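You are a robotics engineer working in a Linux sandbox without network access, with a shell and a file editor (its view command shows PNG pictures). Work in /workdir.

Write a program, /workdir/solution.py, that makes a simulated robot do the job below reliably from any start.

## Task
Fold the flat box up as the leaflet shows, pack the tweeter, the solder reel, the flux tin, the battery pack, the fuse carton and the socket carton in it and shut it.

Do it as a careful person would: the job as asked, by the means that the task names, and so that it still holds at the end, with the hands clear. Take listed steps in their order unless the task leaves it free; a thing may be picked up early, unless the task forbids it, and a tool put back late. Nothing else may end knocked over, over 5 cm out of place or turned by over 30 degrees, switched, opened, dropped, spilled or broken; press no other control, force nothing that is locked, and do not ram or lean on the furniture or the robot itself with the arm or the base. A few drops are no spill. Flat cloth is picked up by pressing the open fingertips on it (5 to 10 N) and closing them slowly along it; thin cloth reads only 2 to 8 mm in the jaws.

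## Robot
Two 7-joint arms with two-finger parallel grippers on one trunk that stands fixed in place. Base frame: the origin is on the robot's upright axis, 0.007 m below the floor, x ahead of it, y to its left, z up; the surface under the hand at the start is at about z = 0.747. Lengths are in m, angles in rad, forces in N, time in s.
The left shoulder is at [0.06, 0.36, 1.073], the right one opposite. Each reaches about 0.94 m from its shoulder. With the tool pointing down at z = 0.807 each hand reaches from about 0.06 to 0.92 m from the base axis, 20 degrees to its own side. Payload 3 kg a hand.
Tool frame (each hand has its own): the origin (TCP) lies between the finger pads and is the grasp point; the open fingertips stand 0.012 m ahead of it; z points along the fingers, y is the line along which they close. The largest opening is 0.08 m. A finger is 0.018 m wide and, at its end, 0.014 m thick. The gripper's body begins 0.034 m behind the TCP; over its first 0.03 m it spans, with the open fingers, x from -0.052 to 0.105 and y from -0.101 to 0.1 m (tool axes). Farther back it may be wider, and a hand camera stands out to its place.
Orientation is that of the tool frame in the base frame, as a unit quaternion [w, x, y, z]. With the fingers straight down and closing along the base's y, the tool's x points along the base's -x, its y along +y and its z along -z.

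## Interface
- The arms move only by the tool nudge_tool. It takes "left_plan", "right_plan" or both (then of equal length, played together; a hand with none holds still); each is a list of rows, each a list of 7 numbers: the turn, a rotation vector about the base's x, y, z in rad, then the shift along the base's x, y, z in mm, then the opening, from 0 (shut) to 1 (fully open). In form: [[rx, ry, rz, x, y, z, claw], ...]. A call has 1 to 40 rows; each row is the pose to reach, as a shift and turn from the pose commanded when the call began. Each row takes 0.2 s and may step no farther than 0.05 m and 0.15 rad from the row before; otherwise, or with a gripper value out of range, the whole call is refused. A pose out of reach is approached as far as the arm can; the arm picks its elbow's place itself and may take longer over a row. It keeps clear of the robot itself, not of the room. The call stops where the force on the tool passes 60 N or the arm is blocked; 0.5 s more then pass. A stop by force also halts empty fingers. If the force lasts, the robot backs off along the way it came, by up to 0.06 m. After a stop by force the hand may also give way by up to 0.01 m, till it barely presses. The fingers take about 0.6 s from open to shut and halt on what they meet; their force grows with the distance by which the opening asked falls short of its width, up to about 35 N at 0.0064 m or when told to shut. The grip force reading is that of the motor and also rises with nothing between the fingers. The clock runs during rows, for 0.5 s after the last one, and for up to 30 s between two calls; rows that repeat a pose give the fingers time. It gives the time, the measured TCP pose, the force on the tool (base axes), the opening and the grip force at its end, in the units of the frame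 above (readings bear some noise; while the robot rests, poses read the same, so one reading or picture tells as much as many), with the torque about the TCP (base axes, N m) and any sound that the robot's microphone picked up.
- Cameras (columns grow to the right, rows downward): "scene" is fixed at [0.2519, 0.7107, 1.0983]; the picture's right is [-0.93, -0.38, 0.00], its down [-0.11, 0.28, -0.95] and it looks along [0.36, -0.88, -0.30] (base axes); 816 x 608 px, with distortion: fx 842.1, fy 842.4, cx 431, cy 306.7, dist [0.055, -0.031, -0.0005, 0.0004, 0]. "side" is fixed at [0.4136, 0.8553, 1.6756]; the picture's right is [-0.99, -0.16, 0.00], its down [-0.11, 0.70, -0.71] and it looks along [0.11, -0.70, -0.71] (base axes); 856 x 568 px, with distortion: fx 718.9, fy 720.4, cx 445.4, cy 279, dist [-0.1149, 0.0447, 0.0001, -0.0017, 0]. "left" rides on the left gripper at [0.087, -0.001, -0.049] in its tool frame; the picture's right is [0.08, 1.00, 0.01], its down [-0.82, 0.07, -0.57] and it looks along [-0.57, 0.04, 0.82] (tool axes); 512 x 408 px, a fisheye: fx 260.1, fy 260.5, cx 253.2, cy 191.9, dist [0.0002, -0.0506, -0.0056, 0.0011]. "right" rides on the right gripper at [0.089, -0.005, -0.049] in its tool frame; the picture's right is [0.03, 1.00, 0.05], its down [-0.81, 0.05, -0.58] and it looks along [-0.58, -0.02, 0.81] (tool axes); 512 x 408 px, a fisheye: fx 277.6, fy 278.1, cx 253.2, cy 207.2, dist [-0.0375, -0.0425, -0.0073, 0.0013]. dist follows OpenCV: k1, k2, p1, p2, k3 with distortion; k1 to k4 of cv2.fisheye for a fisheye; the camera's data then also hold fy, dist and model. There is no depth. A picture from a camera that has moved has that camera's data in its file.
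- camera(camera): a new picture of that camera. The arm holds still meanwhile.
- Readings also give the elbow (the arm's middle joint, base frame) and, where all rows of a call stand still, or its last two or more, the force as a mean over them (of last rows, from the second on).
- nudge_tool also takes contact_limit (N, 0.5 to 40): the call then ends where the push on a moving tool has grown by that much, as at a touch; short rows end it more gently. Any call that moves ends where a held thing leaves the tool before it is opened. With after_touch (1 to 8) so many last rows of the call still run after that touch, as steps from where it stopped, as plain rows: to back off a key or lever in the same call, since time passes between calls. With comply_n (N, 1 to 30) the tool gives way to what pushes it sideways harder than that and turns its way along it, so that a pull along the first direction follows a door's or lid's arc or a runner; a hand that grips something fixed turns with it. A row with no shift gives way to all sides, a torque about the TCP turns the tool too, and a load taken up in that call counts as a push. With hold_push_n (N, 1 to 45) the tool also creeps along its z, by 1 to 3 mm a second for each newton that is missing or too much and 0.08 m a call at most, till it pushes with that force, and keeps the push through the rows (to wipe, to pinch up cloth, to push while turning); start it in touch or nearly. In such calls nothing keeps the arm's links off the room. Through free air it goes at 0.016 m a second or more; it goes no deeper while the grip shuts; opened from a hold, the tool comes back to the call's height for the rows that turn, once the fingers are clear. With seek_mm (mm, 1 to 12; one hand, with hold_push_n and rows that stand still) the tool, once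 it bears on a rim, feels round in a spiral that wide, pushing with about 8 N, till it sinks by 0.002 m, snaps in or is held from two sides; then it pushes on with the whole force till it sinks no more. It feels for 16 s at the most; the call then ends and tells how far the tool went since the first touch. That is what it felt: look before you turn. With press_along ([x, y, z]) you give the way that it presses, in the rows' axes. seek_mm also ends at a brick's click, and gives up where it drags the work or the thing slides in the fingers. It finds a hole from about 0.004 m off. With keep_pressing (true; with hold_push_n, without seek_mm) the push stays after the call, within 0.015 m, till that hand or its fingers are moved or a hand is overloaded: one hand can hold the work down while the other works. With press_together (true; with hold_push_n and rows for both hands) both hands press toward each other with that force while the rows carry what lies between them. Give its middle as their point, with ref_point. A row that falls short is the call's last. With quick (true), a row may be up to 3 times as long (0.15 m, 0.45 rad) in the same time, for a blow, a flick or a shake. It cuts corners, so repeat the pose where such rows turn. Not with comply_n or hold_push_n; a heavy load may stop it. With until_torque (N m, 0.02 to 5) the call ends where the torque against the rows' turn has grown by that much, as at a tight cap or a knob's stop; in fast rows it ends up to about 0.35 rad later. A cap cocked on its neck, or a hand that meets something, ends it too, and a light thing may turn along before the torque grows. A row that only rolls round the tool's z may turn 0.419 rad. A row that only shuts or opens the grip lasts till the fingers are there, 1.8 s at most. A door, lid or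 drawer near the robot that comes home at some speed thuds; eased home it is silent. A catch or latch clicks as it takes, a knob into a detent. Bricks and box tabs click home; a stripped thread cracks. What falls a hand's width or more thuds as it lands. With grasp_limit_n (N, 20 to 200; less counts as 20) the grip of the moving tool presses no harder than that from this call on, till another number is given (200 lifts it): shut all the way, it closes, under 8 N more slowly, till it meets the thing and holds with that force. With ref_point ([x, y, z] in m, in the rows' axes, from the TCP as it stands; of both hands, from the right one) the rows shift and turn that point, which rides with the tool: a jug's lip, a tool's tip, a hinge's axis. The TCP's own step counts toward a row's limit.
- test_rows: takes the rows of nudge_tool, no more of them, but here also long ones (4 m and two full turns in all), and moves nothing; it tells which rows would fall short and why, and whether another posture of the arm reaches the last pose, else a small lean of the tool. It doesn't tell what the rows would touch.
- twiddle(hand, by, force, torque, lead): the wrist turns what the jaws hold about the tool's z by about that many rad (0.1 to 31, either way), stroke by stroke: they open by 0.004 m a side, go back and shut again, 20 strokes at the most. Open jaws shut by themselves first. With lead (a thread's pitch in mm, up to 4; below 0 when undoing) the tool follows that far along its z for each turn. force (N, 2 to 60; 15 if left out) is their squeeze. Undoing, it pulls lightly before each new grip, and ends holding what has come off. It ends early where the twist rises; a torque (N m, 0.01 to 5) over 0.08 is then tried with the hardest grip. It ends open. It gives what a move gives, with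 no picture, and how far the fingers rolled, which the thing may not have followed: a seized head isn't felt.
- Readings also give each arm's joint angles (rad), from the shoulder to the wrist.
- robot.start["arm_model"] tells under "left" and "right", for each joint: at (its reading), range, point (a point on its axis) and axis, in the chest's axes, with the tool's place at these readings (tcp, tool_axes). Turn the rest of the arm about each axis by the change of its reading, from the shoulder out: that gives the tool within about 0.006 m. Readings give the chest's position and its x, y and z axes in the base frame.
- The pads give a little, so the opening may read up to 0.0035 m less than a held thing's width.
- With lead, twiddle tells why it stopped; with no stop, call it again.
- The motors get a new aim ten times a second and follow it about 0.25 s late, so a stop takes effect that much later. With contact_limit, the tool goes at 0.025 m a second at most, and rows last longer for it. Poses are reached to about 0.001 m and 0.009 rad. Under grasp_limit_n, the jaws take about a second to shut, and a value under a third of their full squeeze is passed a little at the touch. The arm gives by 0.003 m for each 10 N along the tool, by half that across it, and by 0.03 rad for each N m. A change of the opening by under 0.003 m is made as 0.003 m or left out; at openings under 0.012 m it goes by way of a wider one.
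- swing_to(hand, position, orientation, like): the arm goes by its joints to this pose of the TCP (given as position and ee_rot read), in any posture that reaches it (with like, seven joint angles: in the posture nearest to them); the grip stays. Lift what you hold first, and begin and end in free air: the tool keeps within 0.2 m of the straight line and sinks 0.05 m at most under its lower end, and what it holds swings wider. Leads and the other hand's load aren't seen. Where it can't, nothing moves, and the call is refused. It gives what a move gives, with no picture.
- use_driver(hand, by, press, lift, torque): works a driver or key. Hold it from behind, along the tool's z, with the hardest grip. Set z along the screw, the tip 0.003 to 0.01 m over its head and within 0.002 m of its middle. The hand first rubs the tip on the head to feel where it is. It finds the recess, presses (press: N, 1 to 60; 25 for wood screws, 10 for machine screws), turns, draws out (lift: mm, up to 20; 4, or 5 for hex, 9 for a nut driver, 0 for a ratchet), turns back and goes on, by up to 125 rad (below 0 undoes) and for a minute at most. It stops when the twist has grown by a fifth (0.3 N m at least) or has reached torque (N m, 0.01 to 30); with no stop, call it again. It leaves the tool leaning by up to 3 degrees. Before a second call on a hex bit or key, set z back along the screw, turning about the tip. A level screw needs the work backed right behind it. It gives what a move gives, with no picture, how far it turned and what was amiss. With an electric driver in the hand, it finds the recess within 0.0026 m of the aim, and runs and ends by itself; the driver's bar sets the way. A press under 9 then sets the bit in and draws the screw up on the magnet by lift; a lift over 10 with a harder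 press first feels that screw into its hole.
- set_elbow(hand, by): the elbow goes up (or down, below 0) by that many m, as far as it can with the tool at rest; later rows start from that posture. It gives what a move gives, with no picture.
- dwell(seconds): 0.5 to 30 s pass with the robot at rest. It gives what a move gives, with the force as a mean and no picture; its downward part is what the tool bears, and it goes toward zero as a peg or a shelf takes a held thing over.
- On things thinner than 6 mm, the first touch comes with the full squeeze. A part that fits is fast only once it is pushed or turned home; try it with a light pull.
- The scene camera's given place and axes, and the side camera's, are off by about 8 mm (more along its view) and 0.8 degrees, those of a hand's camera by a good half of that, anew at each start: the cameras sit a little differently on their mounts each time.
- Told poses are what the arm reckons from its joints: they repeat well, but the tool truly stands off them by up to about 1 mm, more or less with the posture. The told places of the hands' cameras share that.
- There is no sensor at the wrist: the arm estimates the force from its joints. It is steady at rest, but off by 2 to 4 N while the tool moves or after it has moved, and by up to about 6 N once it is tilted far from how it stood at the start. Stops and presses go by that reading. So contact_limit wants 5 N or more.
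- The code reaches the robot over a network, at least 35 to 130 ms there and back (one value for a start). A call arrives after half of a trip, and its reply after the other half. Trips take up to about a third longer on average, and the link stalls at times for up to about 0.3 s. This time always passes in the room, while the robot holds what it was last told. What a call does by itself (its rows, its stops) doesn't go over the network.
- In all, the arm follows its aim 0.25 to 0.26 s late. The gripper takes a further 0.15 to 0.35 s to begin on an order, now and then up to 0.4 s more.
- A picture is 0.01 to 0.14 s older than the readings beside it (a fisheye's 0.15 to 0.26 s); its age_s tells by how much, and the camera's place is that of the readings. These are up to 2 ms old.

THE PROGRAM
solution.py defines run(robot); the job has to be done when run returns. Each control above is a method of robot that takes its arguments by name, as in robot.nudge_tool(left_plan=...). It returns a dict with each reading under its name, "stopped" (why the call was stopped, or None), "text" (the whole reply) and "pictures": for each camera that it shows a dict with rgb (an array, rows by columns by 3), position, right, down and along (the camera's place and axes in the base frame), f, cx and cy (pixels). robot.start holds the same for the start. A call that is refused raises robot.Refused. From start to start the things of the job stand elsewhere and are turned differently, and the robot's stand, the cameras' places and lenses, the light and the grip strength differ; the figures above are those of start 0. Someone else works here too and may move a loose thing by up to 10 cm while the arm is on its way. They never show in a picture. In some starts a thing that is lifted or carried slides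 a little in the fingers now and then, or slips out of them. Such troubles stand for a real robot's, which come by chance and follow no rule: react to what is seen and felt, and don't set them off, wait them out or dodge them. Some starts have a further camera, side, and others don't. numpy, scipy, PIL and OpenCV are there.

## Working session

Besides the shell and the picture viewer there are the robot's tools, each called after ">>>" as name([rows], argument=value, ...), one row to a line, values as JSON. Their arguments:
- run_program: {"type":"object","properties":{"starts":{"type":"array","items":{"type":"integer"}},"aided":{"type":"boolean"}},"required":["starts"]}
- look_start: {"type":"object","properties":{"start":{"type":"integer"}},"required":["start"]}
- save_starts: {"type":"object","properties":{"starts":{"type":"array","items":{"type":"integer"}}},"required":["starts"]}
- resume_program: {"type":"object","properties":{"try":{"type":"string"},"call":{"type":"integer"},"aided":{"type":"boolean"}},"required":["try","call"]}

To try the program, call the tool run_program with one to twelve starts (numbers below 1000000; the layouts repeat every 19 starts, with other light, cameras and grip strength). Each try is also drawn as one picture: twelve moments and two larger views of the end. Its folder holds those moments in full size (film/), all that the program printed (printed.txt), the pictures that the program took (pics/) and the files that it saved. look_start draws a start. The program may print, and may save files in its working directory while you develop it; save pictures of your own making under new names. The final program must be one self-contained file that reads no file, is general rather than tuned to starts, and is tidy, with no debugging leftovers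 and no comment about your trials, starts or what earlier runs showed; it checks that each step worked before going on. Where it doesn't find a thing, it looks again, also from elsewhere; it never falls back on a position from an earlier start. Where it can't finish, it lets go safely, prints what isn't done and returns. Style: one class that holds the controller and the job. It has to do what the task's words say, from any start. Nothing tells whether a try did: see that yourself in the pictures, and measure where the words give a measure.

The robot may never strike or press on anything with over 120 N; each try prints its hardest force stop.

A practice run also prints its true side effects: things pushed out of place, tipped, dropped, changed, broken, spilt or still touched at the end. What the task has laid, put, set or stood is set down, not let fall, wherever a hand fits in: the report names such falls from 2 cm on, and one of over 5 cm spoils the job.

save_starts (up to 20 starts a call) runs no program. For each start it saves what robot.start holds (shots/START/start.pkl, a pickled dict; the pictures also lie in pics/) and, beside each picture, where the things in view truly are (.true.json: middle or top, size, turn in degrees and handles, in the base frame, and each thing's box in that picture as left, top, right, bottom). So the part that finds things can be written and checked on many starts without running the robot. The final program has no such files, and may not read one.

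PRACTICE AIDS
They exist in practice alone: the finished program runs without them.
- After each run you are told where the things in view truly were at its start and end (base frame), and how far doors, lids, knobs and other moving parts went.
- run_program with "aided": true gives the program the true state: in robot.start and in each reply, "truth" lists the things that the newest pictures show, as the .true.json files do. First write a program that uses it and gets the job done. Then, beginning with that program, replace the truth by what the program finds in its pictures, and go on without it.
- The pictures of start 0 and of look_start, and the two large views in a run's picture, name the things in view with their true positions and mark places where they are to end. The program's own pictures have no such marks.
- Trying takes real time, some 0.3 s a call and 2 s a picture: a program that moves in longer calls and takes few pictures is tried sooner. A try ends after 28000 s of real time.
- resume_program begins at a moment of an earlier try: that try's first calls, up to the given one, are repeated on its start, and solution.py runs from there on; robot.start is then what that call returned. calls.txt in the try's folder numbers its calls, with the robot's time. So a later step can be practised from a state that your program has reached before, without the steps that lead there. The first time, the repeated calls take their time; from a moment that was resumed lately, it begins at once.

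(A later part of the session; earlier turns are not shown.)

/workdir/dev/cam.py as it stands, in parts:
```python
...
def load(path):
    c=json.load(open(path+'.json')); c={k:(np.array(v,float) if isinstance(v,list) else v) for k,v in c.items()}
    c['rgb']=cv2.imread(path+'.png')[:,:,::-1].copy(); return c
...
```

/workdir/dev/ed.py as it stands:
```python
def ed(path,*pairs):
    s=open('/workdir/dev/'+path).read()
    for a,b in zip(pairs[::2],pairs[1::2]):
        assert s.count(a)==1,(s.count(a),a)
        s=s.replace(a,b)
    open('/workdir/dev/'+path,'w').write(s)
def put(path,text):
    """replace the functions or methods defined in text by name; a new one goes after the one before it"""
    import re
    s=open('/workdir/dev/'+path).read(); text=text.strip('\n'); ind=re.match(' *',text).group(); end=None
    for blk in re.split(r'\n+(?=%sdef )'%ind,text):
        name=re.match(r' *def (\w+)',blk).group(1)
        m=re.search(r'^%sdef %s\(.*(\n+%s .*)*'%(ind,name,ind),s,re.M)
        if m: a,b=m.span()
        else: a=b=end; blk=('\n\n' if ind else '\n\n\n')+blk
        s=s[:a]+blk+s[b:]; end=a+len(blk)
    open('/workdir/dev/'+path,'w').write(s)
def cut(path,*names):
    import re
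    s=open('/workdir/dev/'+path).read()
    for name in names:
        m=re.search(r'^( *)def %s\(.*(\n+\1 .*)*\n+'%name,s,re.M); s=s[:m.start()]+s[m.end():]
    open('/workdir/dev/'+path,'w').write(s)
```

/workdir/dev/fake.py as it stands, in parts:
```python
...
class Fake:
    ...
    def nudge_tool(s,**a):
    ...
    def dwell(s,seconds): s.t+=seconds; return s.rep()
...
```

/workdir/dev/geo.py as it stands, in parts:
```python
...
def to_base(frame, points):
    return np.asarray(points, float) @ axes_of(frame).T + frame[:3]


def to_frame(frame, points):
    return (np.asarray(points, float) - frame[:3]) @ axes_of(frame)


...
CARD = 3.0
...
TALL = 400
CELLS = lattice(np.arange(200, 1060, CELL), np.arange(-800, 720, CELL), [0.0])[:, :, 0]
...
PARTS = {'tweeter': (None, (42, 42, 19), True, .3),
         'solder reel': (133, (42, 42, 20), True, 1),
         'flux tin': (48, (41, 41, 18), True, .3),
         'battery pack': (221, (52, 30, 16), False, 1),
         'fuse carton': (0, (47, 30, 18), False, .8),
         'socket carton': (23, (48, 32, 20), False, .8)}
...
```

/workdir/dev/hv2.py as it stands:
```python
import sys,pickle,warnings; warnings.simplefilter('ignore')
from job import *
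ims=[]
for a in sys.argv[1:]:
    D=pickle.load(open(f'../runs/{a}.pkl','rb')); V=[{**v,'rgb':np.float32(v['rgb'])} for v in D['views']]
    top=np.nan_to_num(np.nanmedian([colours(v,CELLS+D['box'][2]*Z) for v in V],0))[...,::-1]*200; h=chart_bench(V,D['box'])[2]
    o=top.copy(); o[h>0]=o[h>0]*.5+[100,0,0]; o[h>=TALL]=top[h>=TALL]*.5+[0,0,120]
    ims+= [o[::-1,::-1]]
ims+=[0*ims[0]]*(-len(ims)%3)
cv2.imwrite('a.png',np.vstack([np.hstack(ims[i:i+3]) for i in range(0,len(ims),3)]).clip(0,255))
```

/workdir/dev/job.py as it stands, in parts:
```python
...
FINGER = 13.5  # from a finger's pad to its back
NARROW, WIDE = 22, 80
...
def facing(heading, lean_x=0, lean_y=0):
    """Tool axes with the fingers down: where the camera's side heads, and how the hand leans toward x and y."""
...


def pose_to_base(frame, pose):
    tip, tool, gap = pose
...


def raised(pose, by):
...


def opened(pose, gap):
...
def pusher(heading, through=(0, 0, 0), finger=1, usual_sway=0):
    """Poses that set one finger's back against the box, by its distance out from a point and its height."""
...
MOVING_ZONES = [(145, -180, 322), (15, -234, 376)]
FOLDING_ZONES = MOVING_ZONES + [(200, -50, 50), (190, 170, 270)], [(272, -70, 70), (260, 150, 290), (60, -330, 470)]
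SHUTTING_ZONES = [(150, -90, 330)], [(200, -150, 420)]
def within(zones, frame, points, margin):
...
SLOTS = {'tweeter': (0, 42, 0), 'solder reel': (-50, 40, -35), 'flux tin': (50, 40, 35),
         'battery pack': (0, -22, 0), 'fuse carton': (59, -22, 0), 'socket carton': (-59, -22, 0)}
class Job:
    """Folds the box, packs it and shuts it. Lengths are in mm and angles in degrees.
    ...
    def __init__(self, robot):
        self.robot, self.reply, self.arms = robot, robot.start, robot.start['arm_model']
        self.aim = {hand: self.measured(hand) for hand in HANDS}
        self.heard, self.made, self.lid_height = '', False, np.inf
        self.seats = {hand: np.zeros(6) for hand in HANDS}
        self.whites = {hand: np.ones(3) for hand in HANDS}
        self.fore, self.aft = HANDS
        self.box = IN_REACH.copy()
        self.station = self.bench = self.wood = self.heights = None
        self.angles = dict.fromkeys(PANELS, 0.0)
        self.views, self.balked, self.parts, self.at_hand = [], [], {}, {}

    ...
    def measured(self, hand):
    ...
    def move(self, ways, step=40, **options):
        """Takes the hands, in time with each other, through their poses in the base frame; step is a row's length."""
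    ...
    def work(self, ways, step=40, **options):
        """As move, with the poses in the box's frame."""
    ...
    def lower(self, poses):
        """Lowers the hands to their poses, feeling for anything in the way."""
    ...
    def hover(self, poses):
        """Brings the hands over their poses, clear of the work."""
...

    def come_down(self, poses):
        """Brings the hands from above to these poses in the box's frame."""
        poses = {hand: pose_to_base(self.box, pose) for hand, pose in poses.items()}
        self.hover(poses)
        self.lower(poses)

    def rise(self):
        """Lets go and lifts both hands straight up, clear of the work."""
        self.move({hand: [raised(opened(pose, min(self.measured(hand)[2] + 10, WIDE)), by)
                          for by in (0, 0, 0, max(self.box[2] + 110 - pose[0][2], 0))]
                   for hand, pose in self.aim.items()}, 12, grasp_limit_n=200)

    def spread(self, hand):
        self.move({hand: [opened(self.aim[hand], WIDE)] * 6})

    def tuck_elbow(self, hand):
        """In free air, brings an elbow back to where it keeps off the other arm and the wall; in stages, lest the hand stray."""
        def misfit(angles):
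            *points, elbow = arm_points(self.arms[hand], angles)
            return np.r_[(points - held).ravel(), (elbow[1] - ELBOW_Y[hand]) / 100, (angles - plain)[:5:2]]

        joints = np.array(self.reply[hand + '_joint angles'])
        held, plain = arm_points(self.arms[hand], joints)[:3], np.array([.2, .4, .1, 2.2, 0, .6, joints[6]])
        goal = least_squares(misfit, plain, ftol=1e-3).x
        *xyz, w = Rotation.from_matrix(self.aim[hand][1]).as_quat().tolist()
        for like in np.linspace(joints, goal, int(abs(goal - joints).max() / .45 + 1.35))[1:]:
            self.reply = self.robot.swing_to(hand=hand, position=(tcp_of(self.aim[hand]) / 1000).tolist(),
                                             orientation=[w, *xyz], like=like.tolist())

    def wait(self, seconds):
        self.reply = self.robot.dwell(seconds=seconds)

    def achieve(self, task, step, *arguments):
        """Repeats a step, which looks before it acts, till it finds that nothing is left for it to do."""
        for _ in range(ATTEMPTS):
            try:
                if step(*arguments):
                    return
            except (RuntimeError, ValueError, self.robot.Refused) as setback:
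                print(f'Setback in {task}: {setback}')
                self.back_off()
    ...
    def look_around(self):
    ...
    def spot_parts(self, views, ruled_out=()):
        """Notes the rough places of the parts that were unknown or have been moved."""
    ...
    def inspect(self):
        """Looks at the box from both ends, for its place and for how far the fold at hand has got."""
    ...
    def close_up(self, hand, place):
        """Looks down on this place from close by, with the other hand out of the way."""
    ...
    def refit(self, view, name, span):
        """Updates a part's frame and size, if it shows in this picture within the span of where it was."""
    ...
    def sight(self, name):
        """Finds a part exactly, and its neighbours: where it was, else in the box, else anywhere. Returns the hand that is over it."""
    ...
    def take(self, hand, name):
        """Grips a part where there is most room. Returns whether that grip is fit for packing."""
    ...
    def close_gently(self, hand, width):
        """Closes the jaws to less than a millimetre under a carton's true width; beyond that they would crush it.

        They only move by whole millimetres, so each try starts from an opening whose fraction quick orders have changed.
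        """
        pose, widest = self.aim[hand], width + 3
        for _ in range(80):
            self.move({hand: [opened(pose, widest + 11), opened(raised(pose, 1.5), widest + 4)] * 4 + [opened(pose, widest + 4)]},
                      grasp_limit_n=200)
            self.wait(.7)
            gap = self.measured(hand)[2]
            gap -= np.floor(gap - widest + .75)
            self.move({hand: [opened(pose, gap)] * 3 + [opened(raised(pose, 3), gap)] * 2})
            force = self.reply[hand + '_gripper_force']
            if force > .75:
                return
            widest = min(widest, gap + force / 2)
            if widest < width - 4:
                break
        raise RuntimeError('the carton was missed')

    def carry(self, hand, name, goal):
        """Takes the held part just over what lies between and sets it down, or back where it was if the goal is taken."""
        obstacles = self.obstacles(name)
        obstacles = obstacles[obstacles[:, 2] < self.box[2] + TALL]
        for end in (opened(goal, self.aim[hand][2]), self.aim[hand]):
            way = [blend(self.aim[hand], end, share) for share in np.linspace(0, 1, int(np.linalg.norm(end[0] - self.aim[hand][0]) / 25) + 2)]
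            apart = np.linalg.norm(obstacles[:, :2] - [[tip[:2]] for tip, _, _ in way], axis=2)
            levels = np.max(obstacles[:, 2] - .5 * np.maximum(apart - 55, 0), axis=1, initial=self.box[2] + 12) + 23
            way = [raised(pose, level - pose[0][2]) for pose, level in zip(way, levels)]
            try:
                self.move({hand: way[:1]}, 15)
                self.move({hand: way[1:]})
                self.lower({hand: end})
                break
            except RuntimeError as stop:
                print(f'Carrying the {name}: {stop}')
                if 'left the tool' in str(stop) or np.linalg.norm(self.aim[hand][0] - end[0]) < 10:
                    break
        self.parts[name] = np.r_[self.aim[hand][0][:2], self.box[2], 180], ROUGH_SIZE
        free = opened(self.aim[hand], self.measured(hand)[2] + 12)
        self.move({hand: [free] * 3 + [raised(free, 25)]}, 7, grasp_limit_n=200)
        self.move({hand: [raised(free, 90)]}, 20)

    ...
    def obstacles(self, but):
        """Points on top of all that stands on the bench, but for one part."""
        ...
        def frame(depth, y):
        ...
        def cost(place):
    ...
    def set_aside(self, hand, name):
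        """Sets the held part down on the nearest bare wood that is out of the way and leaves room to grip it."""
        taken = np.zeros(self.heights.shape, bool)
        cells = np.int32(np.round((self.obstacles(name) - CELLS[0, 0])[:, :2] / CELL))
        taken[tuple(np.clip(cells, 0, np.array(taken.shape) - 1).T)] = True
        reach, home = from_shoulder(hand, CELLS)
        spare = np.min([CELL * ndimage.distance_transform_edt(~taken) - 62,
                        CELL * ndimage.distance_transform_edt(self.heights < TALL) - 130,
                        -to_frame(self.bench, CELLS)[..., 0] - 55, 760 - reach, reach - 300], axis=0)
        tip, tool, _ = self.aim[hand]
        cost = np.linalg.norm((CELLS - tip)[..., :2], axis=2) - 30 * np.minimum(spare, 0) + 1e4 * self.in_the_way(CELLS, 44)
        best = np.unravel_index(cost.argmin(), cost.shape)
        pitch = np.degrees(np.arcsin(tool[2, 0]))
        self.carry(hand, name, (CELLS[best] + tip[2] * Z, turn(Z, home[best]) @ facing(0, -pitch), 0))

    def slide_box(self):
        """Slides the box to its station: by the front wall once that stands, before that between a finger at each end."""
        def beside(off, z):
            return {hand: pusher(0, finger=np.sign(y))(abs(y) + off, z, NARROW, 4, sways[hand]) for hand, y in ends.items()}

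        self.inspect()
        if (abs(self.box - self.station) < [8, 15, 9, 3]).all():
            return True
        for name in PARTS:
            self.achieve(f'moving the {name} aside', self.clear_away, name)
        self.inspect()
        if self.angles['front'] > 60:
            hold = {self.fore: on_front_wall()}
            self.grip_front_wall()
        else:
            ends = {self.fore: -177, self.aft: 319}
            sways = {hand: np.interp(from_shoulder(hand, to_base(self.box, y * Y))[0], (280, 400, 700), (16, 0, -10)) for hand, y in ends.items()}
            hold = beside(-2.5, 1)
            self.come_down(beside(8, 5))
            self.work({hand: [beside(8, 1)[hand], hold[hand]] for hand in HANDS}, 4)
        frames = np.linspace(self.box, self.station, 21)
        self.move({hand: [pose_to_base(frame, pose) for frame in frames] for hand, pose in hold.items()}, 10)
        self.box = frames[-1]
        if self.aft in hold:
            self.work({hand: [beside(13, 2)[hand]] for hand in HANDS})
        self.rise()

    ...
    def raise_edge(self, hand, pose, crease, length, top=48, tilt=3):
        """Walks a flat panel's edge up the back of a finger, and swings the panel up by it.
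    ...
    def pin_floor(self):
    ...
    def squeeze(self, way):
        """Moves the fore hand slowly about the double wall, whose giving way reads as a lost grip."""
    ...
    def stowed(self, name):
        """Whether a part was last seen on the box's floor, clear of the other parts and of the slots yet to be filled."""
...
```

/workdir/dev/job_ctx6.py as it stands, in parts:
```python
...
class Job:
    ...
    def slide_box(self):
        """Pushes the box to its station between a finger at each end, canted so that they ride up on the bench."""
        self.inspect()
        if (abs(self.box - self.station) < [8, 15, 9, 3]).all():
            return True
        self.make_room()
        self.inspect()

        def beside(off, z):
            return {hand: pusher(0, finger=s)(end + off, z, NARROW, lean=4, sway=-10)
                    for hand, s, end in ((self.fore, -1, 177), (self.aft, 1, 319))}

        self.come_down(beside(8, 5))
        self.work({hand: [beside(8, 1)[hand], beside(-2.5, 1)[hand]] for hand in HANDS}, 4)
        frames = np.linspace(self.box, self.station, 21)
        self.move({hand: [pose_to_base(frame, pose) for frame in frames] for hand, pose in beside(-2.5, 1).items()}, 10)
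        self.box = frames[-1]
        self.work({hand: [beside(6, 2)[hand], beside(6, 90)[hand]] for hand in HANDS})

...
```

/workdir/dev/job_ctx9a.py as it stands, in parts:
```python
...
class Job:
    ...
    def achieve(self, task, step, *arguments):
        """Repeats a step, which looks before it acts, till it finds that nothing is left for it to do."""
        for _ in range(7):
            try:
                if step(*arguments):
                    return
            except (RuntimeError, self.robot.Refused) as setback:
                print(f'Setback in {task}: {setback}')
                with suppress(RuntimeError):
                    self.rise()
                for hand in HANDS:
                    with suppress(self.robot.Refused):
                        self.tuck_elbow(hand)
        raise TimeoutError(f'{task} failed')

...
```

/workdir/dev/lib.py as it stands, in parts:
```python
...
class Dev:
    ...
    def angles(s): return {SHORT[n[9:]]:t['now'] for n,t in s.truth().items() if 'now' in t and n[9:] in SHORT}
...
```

```bash
cd /workdir/dev; ./L 092_start12 479 501 | sed 's/ b\[.*//' | tr '\n' '|'; ls ../runs/092_start12/*.pkl | xargs -n1 basename | tr '\n' ' '; cat cv.py; grep -E "^\((461|462|463|481|499|500)," ../runs/092_start12/joints.txt
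```

```text
479 take:426 l[6 -227 6] f[1 0 -0] g41|480 carry:462 l[5 -228 41] f[3 1 -0] g41|481 carry:463 l[-86 -236 32] f[5 2 3] g41|482 carry:462 l[-86 -235 35] f[3 1 -1] g41|483 carry:463 l[6 -229 41] f[1 2 -2] g41|486 carry:472 l[5 -229 31] f[1 0 0] g53|487 carry:473 l[5 -229 95] f[0 1 -2] g53|488 close_up:372 l[5 -228 129] f[1 1 0] r[-98 393 250] f[-0 -0 0]|491 close_up:372 l[-14 -231 130] f[2 1 -1] r[-97 393 250] f[0 -0 -0]|494 hover:228 l[4 -230 94] f[1 0 -0] g66|497 take:426 l[4 -230 5] f[1 1 0] g41|498 carry:462 l[5 -230 40] f[1 2 -1] g41|499 carry:463 l[-108 -237 37] f[-1 6 -1] g41|500 carry:462 l[-91 -238 35] f[2 2 2] g41|501 carry:472 l[-90 -239 60] f[2 2 -1] g53|1009.pkl 1016.pkl 1029.pkl 1061.pkl 26.pkl 309.pkl 322.pkl 342.pkl 370.pkl 381.pkl 394.pkl 398.pkl 413.pkl 418.pkl 454.pkl 510.pkl 521.pkl 540.pkl 568.pkl 583.pkl 589.pkl 605.pkl 612.pkl 631.pkl 651.pkl 678.pkl 705.pkl 732.pkl 744.pkl 789.pkl 808.pkl 833.pkl 860.pkl 923.pkl c1006.pkl c1009.pkl c182.pkl c186.pkl c305.pkl c33.pkl c41.pkl c44.pkl c457.pkl c472.pkl c475.pkl c490.pkl c493.pkl c506.pkl c57.pkl c60.pkl c73.pkl c737.pkl c747.pkl c752.pkl c77.pkl c773.pkl c786.pkl c792.pkl c805.pkl c812.pkl c826.pkl c837.pkl c852.pkl c864.pkl c918.pkl c926.pkl # cv.py word run/N ... : close-ups at or just after call N
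import sys,pickle,numpy as np,cv2,os
ims=[]
for a in sys.argv[2:]:
    r,n=a.split('/'); n=int(n)
    while not os.path.exists(f'/workdir/runs/{r}/c{n}.pkl'): n+=1
    D=pickle.load(open(f'/workdir/runs/{r}/c{n}.pkl','rb'))
    I=np.float32(D['views'][0]['rgb']); ims.append(np.uint8(np.clip(I*(255 if I.max()<2 else 1),0,255))[...,::-1]); w=sys.argv[1]
    print(r,n,{k[:4]:(np.round(p[0]).tolist(),np.round(p[1]).tolist()) for k,p in D['parts'].items() if w in k},[(k[:4],t['centre'],t['yaw'],t['tilt']) for k,t in D['T'].items() if w in k and k in D['parts']])
n=min(len(ims),3)
while len(ims)%n: ims.append(ims[0]*0)
cv2.imwrite('a.png',np.vstack([np.hstack(ims[i:i+n]) for i in range(0,len(ims),n)]))
(461, 'take', [[0.045, 0.445, 0.089, 2.494, -0.199, 0.211, 0.147], [0.026, -0.429, 0.023, 2.705, 0.014, 0.866, 0.037]], [[0.2689, 0.3431, 1.323], [0.003, -0.3599, 1.3951]])
(462, 'carry', [[0.01, 0.337, 0.133, 2.524, -0.164, 0.29, 0.119], [0.026, -0.429, 0.023, 2.705, 0.014, 0.866, 0.037]], [[0.2409, 0.347, 1.3439], [0.003, -0.3599, 1.3951]])
(463, 'carry', [[0.117, 0.51, 0.051, 2.224, -0.178, 0.393, 0.288], [0.026, -0.429, 0.023, 2.705, 0.014, 0.866, 0.037]], [[0.2839, 0.329, 1.309], [0.0041, -0.36, 1.3948]])
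(481, 'carry', [[0.12, 0.508, 0.045, 2.231, -0.173, 0.382, 0.288], [0.024, -0.429, 0.023, 2.705, 0.014, 0.866, 0.037]], [[0.284, 0.329, 1.309], [0.0029, -0.3599, 1.3949]])
(499, 'carry', [[0.098, 0.541, 0.073, 2.135, -0.152, 0.471, 0.168], [0.026, -0.429, 0.024, 2.705, 0.014, 0.866, 0.037]], [[0.2921, 0.3311, 1.3011], [0.0041, -0.3589, 1.395]])
(500, 'carry', [[0.115, 0.513, 0.051, 2.204, -0.159, 0.415, 0.223], [0.026, -0.429, 0.023, 2.705, 0.014, 0.866, 0.037]], [[0.285, 0.3299, 1.3081], [0.003, -0.3599, 1.395]])
```

```bash
cd /workdir/dev; python cv.py "" 092_start12/457 092_start12/493
```

```text
092_start12 457 {'twee': ([724.0, 516.0, 739.0, 180.0], [56, 56, 23]), 'sold': ([400.0, -420.0, 739.0, 180.0], [56, 56, 23]), 'flux': ([509.0, 281.0, 739.0, 90.0], [43.0, 43.0, 19.0]), 'batt': ([536.0, -456.0, 739.0, 170.0], [46.0, 26.0, 14.0]), 'fuse': ([677.0, 193.0, 739.0, 166.0], [43.0, 28.0, 17.0]), 'sock': ([428.0, 309.0, 739.0, 172.0], [48.0, 32.0, 20.0])} [('twee', [0.691, -0.343, 0.75], 4.0, 0), ('sold', [0.399, -0.42, 0.749], -60.0, 0), ('flux', [0.508, 0.281, 0.749], -79.0, 0), ('batt', [0.533, -0.455, 0.748], -11.0, 0), ('fuse', [0.675, 0.193, 0.748], 165.0, 0), ('sock', [0.426, 0.309, 0.749], 172.0, 0)]
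092_start12 493 {'twee': ([724.0, 516.0, 739.0, 180.0], [56, 56, 23]), 'sold': ([400.0, -420.0, 739.0, 180.0], [56, 56, 23]), 'flux': ([509.0, 285.0, 739.0, 90.0], [43.0, 43.0, 19.0]), 'batt': ([536.0, -456.0, 739.0, 170.0], [46.0, 26.0, 14.0]), 'fuse': ([677.0, 193.0, 739.0, 166.0], [43.0, 28.0, 17.0]), 'sock': ([428.0, 309.0, 739.0, 172.0], [48.0, 32.0, 20.0])} [('twee', [0.691, -0.343, 0.75], 4.0, 0), ('sold', [0.399, -0.42, 0.749], -60.0, 0), ('flux', [0.508, 0.284, 0.749], -81.0, 0), ('batt', [0.533, -0.455, 0.748], -11.0, 0), ('fuse', [0.675, 0.193, 0.748], 165.0, 0), ('sock', [0.426, 0.309, 0.749], 172.0, 0)]/workdir/dev/cv.py:8: RuntimeWarning: invalid value encountered in cast
  I=np.float32(D['views'][0]['rgb']); ims.append(np.uint8(np.clip(I*(255 if I.max()<2 else 1),0,255))[...,::-1]); w=sys.argv[1]
```

View /workdir/dev/a.png

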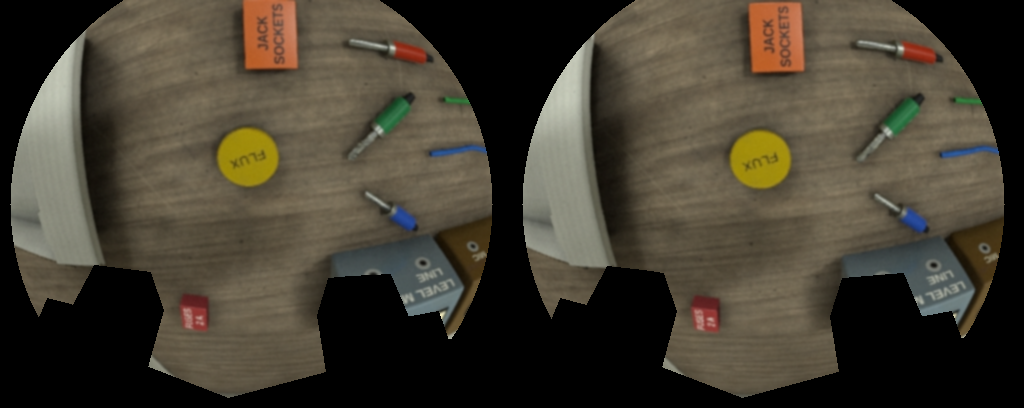

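```bash
cd /workdir/dev; python hv2.py $(for s in 12 17 0 1 3 4; do d=../runs/092_start$s; echo $(basename $d)/$(grep -m1 '#0' $d/rep.txt | cut -d' ' -f1); done) 2>/dev/null; python - <<'E'
import json,glob,numpy as np
for s in range(19):
    T={}
    for f in glob.glob(f'/workdir/shots/{s}/pics/*.true.json'):
        d=json.load(open(f)); d=d if isinstance(d,list) else d.get('things',d.get('truth'))
        for t in d: T[t['name']]=t
    print(s,[(k,np.round(np.array(t.get('centre',t.get('middle')))*1000).tolist(),np.round(np.array(t.get('size'))*1000).tolist(),t.get('yaw')) for k,t in T.items() if not any(w in k for w in('flat','plug','lead','twee','reel','flux','batt','carton','leaflet'))])
E
```

```text
0 []
1 []
2 []
3 []
4 []
5 []
6 []
7 []
8 []
9 []
10 []
11 []
12 []
13 []
14 []
15 []
16 []
17 []
18 []
```

View /workdir/dev/a.png

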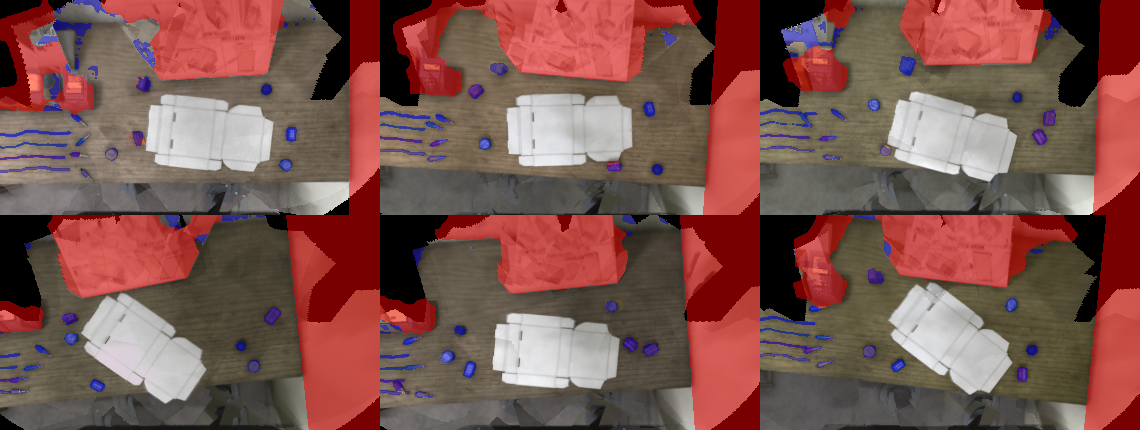

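```bash
cd /workdir/dev; sed -n '/^PARTS/,/^def find_rim/p' geo.py | grep -v '^$' | head -112; ls ../runs/092_start0/c*.pkl | xargs -n1 basename | sort -V | tail -8 | tr '\n' ' '
```

```text
PARTS = {'tweeter': (None, (42, 42, 19), True, .3),
         'solder reel': (133, (42, 42, 20), True, 1),
         'flux tin': (48, (41, 41, 18), True, .3),
         'battery pack': (221, (52, 30, 16), False, 1),
         'fuse carton': (0, (47, 30, 18), False, .8),
         'socket carton': (23, (48, 32, 20), False, .8)}
def morph(image, operation, cells):
    return cv2.morphologyEx(np.float32(image), operation, cv2.getStructuringElement(cv2.MORPH_ELLIPSE, (cells, cells)))
def colours(view, points):
    """The colours at these points, as shares of the card's white."""
    return np.float32(sample(view['rgb'], project(view, points)) / view['white'])
def against(rgb, wood):
    """How much lighter than the wood these colours are, and how their tint differs (logarithms)."""
    ratio = np.log((rgb + .02) / (wood + .02))
    return ratio.mean(-1), ratio - ratio.mean(-1, keepdims=True)
def unlike(rgb, wood):
    """Over 1 for colours that the wood does not take on, even in a shadow."""
    light, tint = against(rgb, wood)
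    return np.nan_to_num(np.hypot(np.maximum(light / .3, -light / .7), np.linalg.norm(tint, axis=-1) / .13))
def likeness(rgb, hue, wood):
    """How strongly each pixel shows a part's colour."""
    if hue is None:
        light, tint = against(rgb, wood)
        dark = np.clip(.1 - light - np.clip(tint @ [1, 0, -1], -.4, .4), 0, 1.2) / 2
        return np.nan_to_num(dark * np.clip(2 - np.ptp(rgb, axis=-1) / .12, 0, 1))
    h, s, v = cv2.split(cv2.cvtColor(np.nan_to_num(rgb), cv2.COLOR_RGB2HSV))
    floor, width, gain = (np.ptp(wood), 22, 1) if hue < 90 else (.03, 45, 2)
    return gain * np.maximum(s * v - floor, 0) * np.exp(-(((h - hue + 180) % 360 - 180) / width) ** 2)
def score_parts(views, wood, height):
    """For each part and cell, how much a patch of that part's colour and size shows there, white print included."""
    total, weights = 0, .01
    for view in views:
        top = colours(view, CELLS + [0, 0, height + 17])
        nearness = 300 / np.linalg.norm(CELLS + [0, 0, height] - view['at'], axis=2)
        weight = morph(np.isfinite(top[..., 0]), cv2.MORPH_ERODE, 13) * nearness ** 4
        white = np.nan_to_num(np.maximum(top[..., 2] - wood[2] - .05, 0))
        patches = []
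        for hue, _, disc, _ in PARTS.values():
            patch = likeness(top, hue, wood)
            if hue is not None:
                patch = np.minimum(morph(patch, cv2.MORPH_DILATE, 9), patch + 2 * white)
            patch = morph(patch, cv2.MORPH_CLOSE, 5)
            patches.append(cv2.GaussianBlur(morph(patch, cv2.MORPH_OPEN, 7) - morph(patch, cv2.MORPH_OPEN, 19), (0, 0), 2.5))
        total, weights = total + weight * np.array(patches), weights + weight
    return np.float32(total / weights)
def find_parts(views, wood, allowed, height):
    """Where the parts are, of those that show."""
    scores = score_parts(views, wood, height)
    best = scores.max(0)
    rows, cols = np.nonzero((best == morph(best, cv2.MORPH_DILATE, 13)) & (best > .06) & allowed)
    table = scores[:, rows, cols]
    return {list(PARTS)[i]: CELLS[rows[j], cols[j]] + [0, 0, height]
            for i, j in zip(*linear_sum_assignment(-table)) if table[i, j] > .06}
def fit_silhouette(hull, slant, size, disc):
    """Fits a disc or a block of about this size, seen at a slant, to an outline: misfit, middle, yaw and scale."""
    angles, yaws = np.arange(0, 360, 6), np.arange(90, 270, 2)[:, None]
    ways = np.column_stack([cosd(angles), sind(angles)])
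    extent = (hull @ ways.T).max(0)
    middle = 2 * extent @ ways / len(ways)
    extent = extent - ways @ middle - size[2] / 2 * abs(ways @ slant)
    radius = size[0] / 2 if disc else 2
    models = radius + (size[0] / 2 - radius) * abs(cosd(angles - yaws)) + (size[1] / 2 - radius) * abs(sind(angles - yaws))
    scales = np.clip(models @ extent / (models ** 2).sum(1), .88, 1.14)
    misfits = np.sqrt(np.mean((extent - scales[:, None] * models) ** 2, axis=1))
    best = misfits.argmin()
    return misfits[best], middle, yaws[best, 0], scales[best]
def patches(like, dark):
    """The strength of each peak and the patch round it. Dark ones are cut at several levels, and rid of narrow shadows."""
    peaks, count = ndimage.label((like == ndimage.maximum_filter(like, 41)) & (like > .15))
    for number, cut in product(range(1, count + 1), (.5, .65, .8) if dark else (.3,)):
        peak = like[peaks == number][0]
        labels = ndimage.label(cv2.morphologyEx(np.uint8(like > cut * peak), cv2.MORPH_CLOSE, np.ones((5, 5))))[0]
        patch = labels == labels[peaks == number][0]
        labels, pieces = ndimage.label(morph(ndimage.binary_fill_holes(patch), cv2.MORPH_OPEN, 33) if dark else patch)
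        yield from ((peak, labels == piece + 1) for piece in range(pieces))
def fit_part(view, name, near, wood, others, span):
    """The frame and the size, as it lies, of a part that shows near this place and not at the others' places; or None."""
    hue, (length, width, height), disc, share = PARTS[name]
    faces = [((length, width, height), disc, share), ((length, height * (share if disc else 1), width), False, 1 - disc * .7),
             ((width, height, length), False, 1 - disc * .7)]
    middle = near[:3] + height / 2 * Z
    top = colours(view, lattice(*[np.arange(-span, span)] * 2, [0])[:, :, 0] + middle)
    like = cv2.GaussianBlur(likeness(top, hue, wood), (0, 0), .8)
    whole = cv2.erode(np.uint8(np.isfinite(top[..., 0])), None, iterations=2, borderValue=0)
    fits = []
    for peak, patch in patches(cv2.morphologyEx(like, cv2.MORPH_TOPHAT, np.ones((61, 61))), hue is None):
        hull = cv2.convexHull(np.argwhere(patch))[:, 0] - span + middle[:2]
        slant = (hull.mean(0) - view['at'][:2]) / (view['at'][2] - middle[2])
        for k, (size, round_face, shown) in enumerate(faces):
            misfit, place, yaw, scale = fit_silhouette(hull, slant * shown, size, round_face)
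            place -= slant * (size[2] * (1 - shown / 2) - height / 2) * (not disc or round_face)
            if misfit < 2.5 and whole[patch].all() and all(np.linalg.norm(place - other[:2]) > 22 for other in others):
                doubt = misfit + .4 * (k > 0) + np.linalg.norm(place - near[:2]) / 100 - 2 * peak
                fits.append((doubt, (np.r_[place, near[2], yaw], scale * np.maximum(size, height))))
    return min(fits, key=lambda fit: fit[0])[1] if fits else None
def find_rim(tops, through, heading, offsets, turns, half):
c659.pkl c671.pkl c674.pkl c686.pkl c689.pkl c700.pkl c703.pkl c715.pkl 
```

```bash
cd /workdir/dev; cat > t.py <<'E'
import sys,pickle,warnings; warnings.simplefilter('ignore')
from job import *
D=pickle.load(open('../runs/092_start0/c703.pkl','rb')); v={**D['views'][0],'rgb':np.float32(D['views'][0]['rgb'])}
j=Job.__new__(Job); j.__dict__.update(D)
for n in PARTS: print(n,j.stowed(n),to_frame(j.box,j.parts[n][0][:3]).round(),j.refit(v,n,55),j.stowed(n),to_frame(j.box,j.parts[n][0][:3]).round(),j.parts[n][1].round())
E
python t.py; python cv.py zzz 092_start0/703 092_start0/715 2>/dev/null
```

```text
tweeter True [-2. 42. -0.] True True [-1. 42. -0.] [38. 38. 17.]
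solder reel True [-54.  41.  -0.] True True [-54.  40.  -0.] [42. 42. 20.]
flux tin True [48. 41. -0.] True True [50. 41. -0.] [39. 39. 17.]
battery pack True [ -3. -23.  -0.] True True [ -1. -23.  -0.] [51. 30. 16.]
fuse carton True [ 58. -22.  -0.] False True [ 58. -22.  -0.] [47. 30. 18.]
socket carton True [-62. -22.  -0.] True True [-62. -23.  -0.] [44. 30. 19.]
092_start0 703 {} []
092_start0 715 {} []
```

View /workdir/dev/a.png

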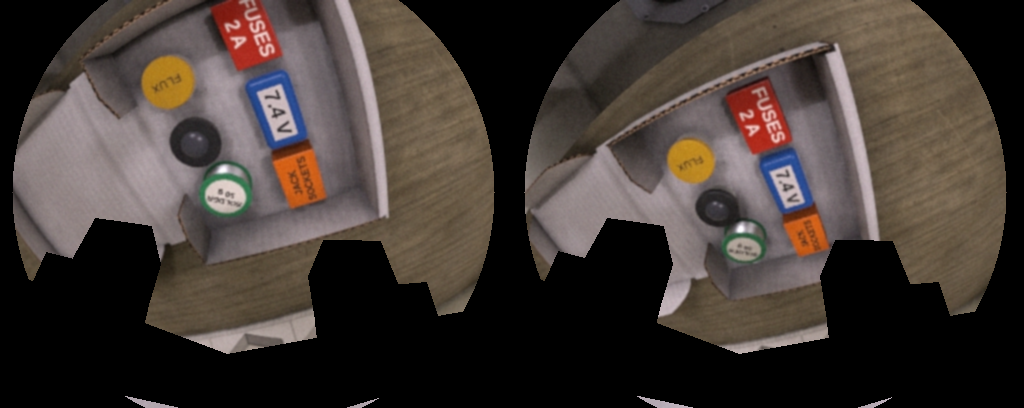

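```bash
cd /workdir/dev; python - <<'E'
from ed import *
put('job.py','''
    def come_down(self, poses):
        """Brings the hands from above to these poses in the box's frame."""
        poses = {hand: pose_to_base(self.box, pose) for hand, pose in poses.items()}
        self.hover(poses)
        self.hindered = True
        self.lower(poses)
        self.hindered = False

    def clear_away(self, name):
        def harmless():
            return name in self.parts and not self.in_the_way(self.parts[name][0][:3], 34)

        if not harmless():
            hand = self.sight(name)
            if not harmless():
                self.take(hand, name)
                self.set_aside(hand, name)
                self.sight(name)
        return harmless()

    def in_the_way(self, points, margin):
        zones = MOVING_ZONES if self.off_station() else FOLDING_ZONES[0]
        swept = [within(zones, frame, points, margin) for frame in np.linspace(self.box, self.station, 12)]
        return within(FOLDING_ZONES[0], self.station, points, margin) | np.any(swept, axis=0)

    def off_station(self):
        return (abs(self.box - self.station) > [25, 40, 9, 9]).any()

    def make_room(self):
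        """Moves the loose parts out of the way. If a hand has met something, it first looks whether they have been moved."""
        self.inspect()
        if self.hindered and self.loose:
            self.spot_parts(self.look_around())
            self.hindered = False
        for name in self.loose:
            self.achieve(f'moving the {name} aside', self.clear_away, name)

    def keep_station(self):
        self.make_room()
        self.inspect()
        if self.off_station():
            self.achieve('moving the box within reach', self.slide_box)

    def fold_front(self):
        """Raises the front wall and rolls the inner wall over the ears."""
        push = pusher(0, finger=-1)
        self.pin_floor()
        if self.angles['front'] < 25:
            self.raise_edge(self.fore, push, 81.5, 95.5, 68)
            way = [push(out, z, lean=lean) for out, z, lean in (
                (79, 86, 0), (62, 84, 0), (52, 75, 0), (51, 66, -4), (46, 57, -8), (42, 50, -10), (36, 48, -10))]
        else:
            self.come_down({self.fore: push(41, 51, lean=-18)})
            way = [push(20, 64, lean=-18), push(8, 66, 66, -18), push(36, 55, 36, -18), push(36, 48, 36, -10)]
        for pose in way:
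            self.work({self.fore: [pose] * 3}, 6)
        self.work({self.aft: [((0, 70, 20), facing(90, 0, 14), WIDE), ((0, 200, 100), facing(90), WIDE)]}, 15)
        for out, z, lean in ((49.5, 36, -5), (49, 20, 0), (54, 9, 0), (58, 5, 0)):
            self.squeeze([push(out - FINGER, z, 84.5 - out, lean)])
        for _ in range(4):
            self.press_tabs()
            if self.heard.count('click') > 1:
                break
        free = opened(self.aim[self.fore], WIDE)
        with suppress(RuntimeError):
            self.move({self.fore: [free] * 3})
        self.move({self.fore: [free, raised(free, 25)]}, 4)
        self.rise()

    def press_tabs(self):
        """Squeezes the double wall shut, in several bites if its tabs drag. Then the palm presses them home past loose jaws."""
        low, palm = (np.array([0, -78, 6.5]), facing(0), 0), (np.array([0, -78, 13]), facing(0, -15), 10)
        for _ in range(12):
            self.squeeze([low] * 6)
            gap = self.measured(self.fore)[2]
            if gap < 10:
                break
            self.squeeze([opened(low, gap + 4)] * 3)
        self.squeeze([opened(palm, 0)] * 2)
        self.squeeze([palm] * 6)
        for depth in (6, 10, 13, 15, 17, 19, 21):
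            if self.reply[self.fore + '_contact_force'][2] < 40:
                self.squeeze([raised(palm, -depth)])
        self.squeeze([palm])

    def stow(self, name):
        hand = self.sight(name)
        if self.stowed(name):
            return True
        self.made = True
        if self.take(hand, name):
            x, y, heading = SLOTS[name]
            z = self.aim[hand][0][2] - self.box[2] + CARD
            self.carry(hand, name, pose_to_base(self.box, ((x, y, z), facing(heading), 0)))
        else:
            self.set_aside(hand, name)

    def pack(self):
        """Packs the parts that are not seen in the box."""
        view, self.made = self.close_up(self.fore, to_base(self.box, 20 * X)), False
        missing = [name for name in PARTS if not (self.stowed(name) and self.refit(view, name, 55) and self.stowed(name))]
        for name in missing:
            self.inspect()
            self.achieve(f'packing the {name}', self.stow, name)
        self.loose = ()
        return not self.made
''')
ed('job.py',"""        self.inspect()
        if (abs(self.box - self.station) < [8, 15, 9, 3]).all():
            return True
        for name in PARTS:
            self.achieve(f'moving the {name} aside', self.clear_away, name)
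        self.inspect()
""","""        self.make_room()
        self.inspect()
        if (abs(self.box - self.station) < [8, 15, 9, 3]).all():
            return True
""",
"self.heard, self.made, self.lid_height = '', False, np.inf","self.heard, self.lid_height, self.loose = '', np.inf, tuple(PARTS)\n        self.made = self.hindered = False",
"[(200, -50, 50), (190, 170, 270)]","[(200, -50, 50), (190, 170, 270), (47, 300, 380)]",
"""        obstacles = obstacles[obstacles[:, 2] < self.box[2] + TALL]
""","""        obstacles[obstacles[:, 2] >= self.box[2] + TALL, 2] = self.box[2] + 70
""",
"""                print(f'Carrying the {name}: {stop}')
                if 'left the tool' in str(stop) or np.linalg.norm(self.aim[hand][0] - end[0]) < 10:
                    break
""","""                print(f'Carrying the {name}: {stop}')
                if 'left the tool' in str(stop) or np.linalg.norm(self.aim[hand][0] - end[0]) < 10:
                    break
                self.balked.append(end)
""",
"""        best = np.unravel_index(cost.argmin(), cost.shape)
""","""        cost += sum(500 * (np.linalg.norm((CELLS - other[0])[..., :2], axis=2) < 60) for other in self.balked)
        best = np.unravel_index(cost.argmin(), cost.shape)
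""",
"""            self.move({hand: [opened(pose, widest + 11), opened(raised(pose, 1.5), widest + 4)] * 4 + [opened(pose, widest + 4)]},
                      grasp_limit_n=200)
""","""            with suppress(RuntimeError):
                self.move({hand: [opened(raised(pose, 1.5), widest + 11), opened(pose, widest + 4)] * 4}, grasp_limit_n=200)
""")
E
cat > cg.py <<'E'
import sys,glob,re,itertools
for d in sorted(glob.glob(f'/workdir/runs/{sys.argv[1]}*')):
    L=[l.split() for l in open(d+'/log.txt')]
    print(d.split('/')[-1],[(g[0][0],len(g)//3) for k,g in((k,list(g)) for k,g in itertools.groupby(L,lambda l:l[2].startswith('close_gently'))) if k])
E
python cg.py 092; ./R 092_start4/248:7:8 092_start12/413:7:8 074_start11/189:7:8
```

```text
092_start0 [('484', 21), ('571', 15)]
092_start1 [('581', 32), ('689', 12), ('749', 21)]
092_start12 [('81', 31), ('190', 35), ('868', 14), ('930', 22)]
092_start17 [('49', 27), ('141', 24), ('220', 11), ('670', 12), ('714', 26), ('799', 11), ('856', 26), ('941', 14)]
092_start3 [('48', 28), ('237', 21)]
092_start4 [('82', 18), ('570', 12), ('628', 35)]
```

>>> resume_program(try="092_start12", call=413, aided=true)

```text
start 12: the program ran to its end; ended at 820 s after 47 calls; force stops 0; side effects: none; picture: runs/094_start12/film.png
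truly, at the start (base frame, m): flat box middle [0.527, -0.051, 0.741], turned 174.0 degrees; tweeter middle [0.691, -0.343, 0.75], turned 4.0 degrees; flat box inside top [0.526, -0.052, 0.742], turned 174.0 degrees; solder reel middle [0.399, -0.42, 0.749], turned -60.0 degrees; flux tin middle [0.443, 0.271, 0.749], turned -109.0 degrees; battery pack middle [0.52, -0.442, 0.748], turned -2.0 degrees; fuse carton middle [0.712, 0.135, 0.748], turned 166.0 degrees; socket carton middle [0.501, 0.164, 0.749], turned -160.0 degrees; flat box left lid wing middle [0.613, -0.267, 0.741], turned to 0.0 degrees (shut 90.0, open 0.0); flat box lid flap middle [0.495, -0.347, 0.741], turned to 0.0 degrees (shut 90.0, open 0.0); flat box lid middle [0.505, -0.253, 0.741], turned to 0.0 degrees (shut 90.0, open 0.0); flat box right front ear middle [0.42, 0.068, 0.741], turned to -0.0 degrees (shut 90.0, open 0.0); flat box wall top middle [0.54, 0.079, 0.741], turned to -0.0 degrees (shut 90.0, open 0.0); flat box front wall middle [0.538, 0.053, 0.741], turned to -0.0 degrees (shut 90.0, open 0.0); flat box inner wall middle [0.543, 0.104, 0.741], turned to 0.0 degrees (shut 90.0, open 0.0); flat box left back ear middle [0.634, -0.166, 0.741], turned to 0.0 degrees (shut 90.0, open 0.0)
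truly, at the end (base frame, m): flat box middle [0.45, 0.027, 0.741], turned 176.0 degrees; tweeter middle [0.691, -0.343, 0.75], turned 4.0 degrees; flat box inside top [0.449, 0.026, 0.742], turned 176.0 degrees; solder reel middle [0.399, -0.42, 0.749], turned -60.0 degrees; flux tin middle [0.508, 0.281, 0.749], turned -79.0 degrees; battery pack middle [0.533, -0.455, 0.748], turned -11.0 degrees; fuse carton middle [0.675, 0.193, 0.748], turned 165.0 degrees; socket carton middle [0.426, 0.309, 0.749], turned 172.0 degrees; flat box wall top middle [0.456, 0.106, 0.786], turned to 81.9 degrees (shut 90.0, open 0.0); flat box left front ear middle [0.524, 0.1, 0.764], turned to 89.6 degrees (shut 90.0, open 0.0); flat box front wall middle [0.456, 0.109, 0.763], turned to 89.4 degrees (shut 90.0, open 0.0); flat box inner wall middle [0.455, 0.102, 0.764], turned to 97.1 degrees (shut 90.0, open 0.0); flat box right front ear middle [0.387, 0.111, 0.764], turned to 89.6 degrees (shut 90.0, open 0.0); flat box left side middle [0.546, 0.02, 0.763], turned to 88.8 degrees (shut 90.0, open 0.0); flat box lid middle [0.434, -0.175, 0.741], turned to 0.1 degrees (shut 90.0, open 0.0); flat box lid flap middle [0.427, -0.27, 0.741], turned to 0.0 degrees (shut 90.0, open 0.0)
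truly, parts that move: flat box left lid wing turns from 90 (shut) to 0 (open) degrees: 0 at the start, 0 to 0 on the way, 0 at the end; flat box lid flap turns from 90 (shut) to 0 (open) degrees: 0 at the start, 0 to 0 on the way, 0 at the end; flat box lid turns from 90 (shut) to 0 (open) degrees: 0 at the start, -0.5 to 0.1 on the way, 0.1 at the end; flat box right front ear turns from 90 (shut) to 0 (open) degrees: -0 at the start, -16.8 to 139 on the way, 89.6 at the end; flat box wall top turns from 90 (shut) to 0 (open) degrees: -0 at the start, -0 to 98.4 on the way, 81.9 at the end; flat box front wall turns from 90 (shut) to 0 (open) degrees: -0 at the start, -0 to 94 on the way, 89.4 at the end; flat box inner wall turns from 90 (shut) to 0 (open) degrees: 0 at the start, 0 to 109 on the way, 97.1 at the end; flat box left back ear turns from 90 (shut) to 0 (open) degrees: 0 at the start, -16.2 to 0.1 on the way, -2.7 at the end
```

```bash
cd /workdir/dev; cat ../runs/094_start12/rep.txt | cut -c1-80; ./L 094_start12 430 460 | sed 's/ r\[.*b\[/ b[/; s/fold_front://; s/press_tabs:/p/; s/ y-\?[0-9]//'
```

```text
  ! 448 press_tabs ['heard: click, click']
460 820s #7 0.95 b[0. 2. 2.] y0 fe+=90/87 to=82/73 fr=89/82 in=97/73 fe-=90/87 s
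430 709 l[0 -132 86] f[3 -1 1] b[-0 3 2] fe+=89 to=7 fr=86 in=6 fe-=89
431 709 l[0 -116 84] f[1 -3 0] g79 b[-0 3 2] fe+=107 to=12 fr=94 in=9 fe-=107
432 709 l[-0 -105 77] f[3 -2 6] b[-0 3 2] fe+=110 to=26 in=13 fe-=110
433 709 l[-1 -103 65] f[3 3 7] b[-1 2 2] fe+=100 to=41 fe-=101
434 709 l[-1 -97 53] f[-0 3 7] b[-1 2 2] fe+=105 to=55 fe-=105
435 709 l[-1 -95 47] f[6 -6 16] g79 b[-1 2 2] in=23
436 709 l[-1 -93 46] f[6 -18 18] g78 b[-1 3 2] fe+=106 to=56
437 710 l[-3 -88 44] f[-0 -3 13] b[-2 9 2] to=61 fr=92 fe-=107 s-=84
438 712 l[-1 -66 37] f[0 -1 9] g35 b[-1 10 2] fe+=93 to=97 in=21 fe-=92 s-=90 s+=90
439 712 l[-1 -65 24] f[2 1 9] g36 b[-1 10 2] in=46
440 712 l[-1 -66 14] f[5 4 13] g31 b[-1 8 2] fe+=92 in=57
441 712 l[-1 -68 10] f[1 4 12] g26 b[1 2 2] fe-=90
442 p727 l[-2 -76 10] f[4 4 9] g19 b[0 -2 2] fe+=90 to=80 fr=90 in=85 s-=89 s+=89
443 p731 l[-1 -76 11] f[2 1 -1] g23 b[-0 2 2] to=70 in=108
444 p727 l[-1 -76 11] f[2 1 0] g9 b[-0 3 3] t1
445 p732 l[-2 -77 15] f[2 3 5] g9 b[-4 2 7] t3 to=73
446 p733 l[-2 -77 15] f[2 1 -0] g10 b[-4 1 2] to=75 in=104
447 p736 l[-0 -77 8] f[2 1 3] g10 b[-4 1 2] to=80 in=99
448 p736 l[-1 -77 7] f[4 -0 13] g9 b[-4 1 2] to=82
449 p736 l[-1 -77 7] f[7 -1 20] g9 b[-4 1 2]
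450 p736 l[-1 -77 7] f[9 -2 25] g9 b[-4 1 2]
451 p736 l[-1 -77 7] f[9 -4 30] g9 b[-4 1 2]
452 p736 l[-1 -77 7] f[11 -5 36] g9 b[-4 1 2]
453 p736 l[-1 -77 7] f[13 -6 42] g9 b[-4 2 2]
454 p737 l[-0 -78 13] f[1 1 -0] g9 b[-4 1 7] t1
455 719 l[-0 -77 13] f[1 1 0] b[-4 1 2] in=97
456 720 l[-0 -78 38] f[1 1 -2] b[-4 1 2]
457 rise:243 l[-0 -78 110] f[2 1 0] b[-4 1 2]
```

```bash
cd /workdir/dev; cat > t.py <<'E'
import sys,pickle,warnings,glob; warnings.simplefilter('ignore')
import numpy as np
for d in sorted(glob.glob('../runs/092*')+glob.glob('../runs/074*')):
    out={}
    for f in glob.glob(d+'/c*.pkl'):
        D=pickle.load(open(f,'rb'))
        for n,(p,s) in D['parts'].items():
            if 'carton' in n and s[0]!=s[1] and n in D['T']:
                t=np.array(D['T'][n]['size'])*1000; out.setdefault(n[:4],set()).add((round(s[0]-t[0],1),round(s[1]-t[1],1)))
    print(d[-11:],{k:(np.min(list(v),0).tolist(),np.max(list(v),0).tolist()) for k,v in out.items()})
E
python t.py; awk '$1>=81&&$1<=175' ../runs/092_start12/log.txt | grep -o " g[0-9]*" | tr -d '\n'
```

```text
074_start10 {}
074_start11 {'fuse': ([0.1, -0.5], [0.1, -0.5])}
/074_start2 {'fuse': ([-4.6, -14.2], [0.6, -0.2]), 'sock': ([-5.4, -15.6], [0.9, 0.3])}
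/074_start5 {'sock': ([-8.8, -14.7], [-3.6, -5.8]), 'fuse': ([-6.0, -15.5], [-0.9, -1.3])}
/074_start7 {'fuse': ([-0.9, -1.2], [-0.6, -1.0]), 'sock': ([0.7, 0.4], [1.1, 0.7])}
/074_start9 {}
/092_start0 {'fuse': ([-1.4, -2.3], [-0.9, -1.9]), 'sock': ([-2.5, -2.3], [0.5, -0.4])}
/092_start1 {'fuse': ([-1.2, -2.0], [-0.6, -1.6]), 'sock': ([-1.0, -0.3], [0.2, 0.5])}
092_start12 {'fuse': ([-1.6, -1.6], [0.8, -0.1]), 'sock': ([-1.1, -0.8], [0.0, 0.0])}
092_start17 {'fuse': ([-2.8, -1.8], [0.2, 0.1]), 'sock': ([-0.7, -0.8], [0.1, -0.2])}
/092_start3 {'sock': ([0.6, 0.1], [0.6, 0.1]), 'fuse': ([-0.4, -0.3], [-0.4, -0.3])}
/092_start4 {'fuse': ([-2.2, -2.1], [-0.1, -0.7]), 'sock': ([-0.1, -0.4], [-0.1, -0.4])}
 g34 g30 g34 g30 g34 g30 g34 g30 g34 g30 g34 g30 g34 g30 g34 g30 g34 g30 g34 g30 g34 g30 g34 g30 g34 g30 g34 g30 g34 g30 g34 g30 g34 g30 g34 g30 g34 g30 g34 g30 g34 g29 g34 g30 g34 g30 g34 g30 g34 g30 g34 g30 g34 g29 g33 g29 g33 g28 g32 g28 g32 g28 g28 g28
```

```bash
cd /workdir; cat > solution.py <<'E'
import numpy as np,pickle
def run(robot):
    def n(ws,dz=None,**k):
        x=robot.nudge_tool(right_plan=[[0,0,0,0,0,z,w/80] for w,z in zip(ws,dz or [0]*40)],**k); return round(x['right_finger_gap']*1000,1)
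    def d(): return round(robot.dwell(seconds=.7)['right_finger_gap']*1000,1)
    def series(tag,f,N=14):
        g=n([38]*3,grasp_limit_n=200); o=[g]
        for _ in range(N): f(38); o.append(d())
        print(tag,*[int(round(10*(x-38))) for x in o])
    for lim in (200,20):
        series(f'7 {lim}',lambda g:n([g+7,g]*4,[1.5,0]*4,grasp_limit_n=lim))
        series(f'10 {lim}',lambda g:n([g+10,g]*4,[1.5,0]*4,grasp_limit_n=lim))
        series(f'7x10 {lim}',lambda g:n([g+7,g]*10,[1.5,0]*10,grasp_limit_n=lim))
E
```

```text
(no output)
```

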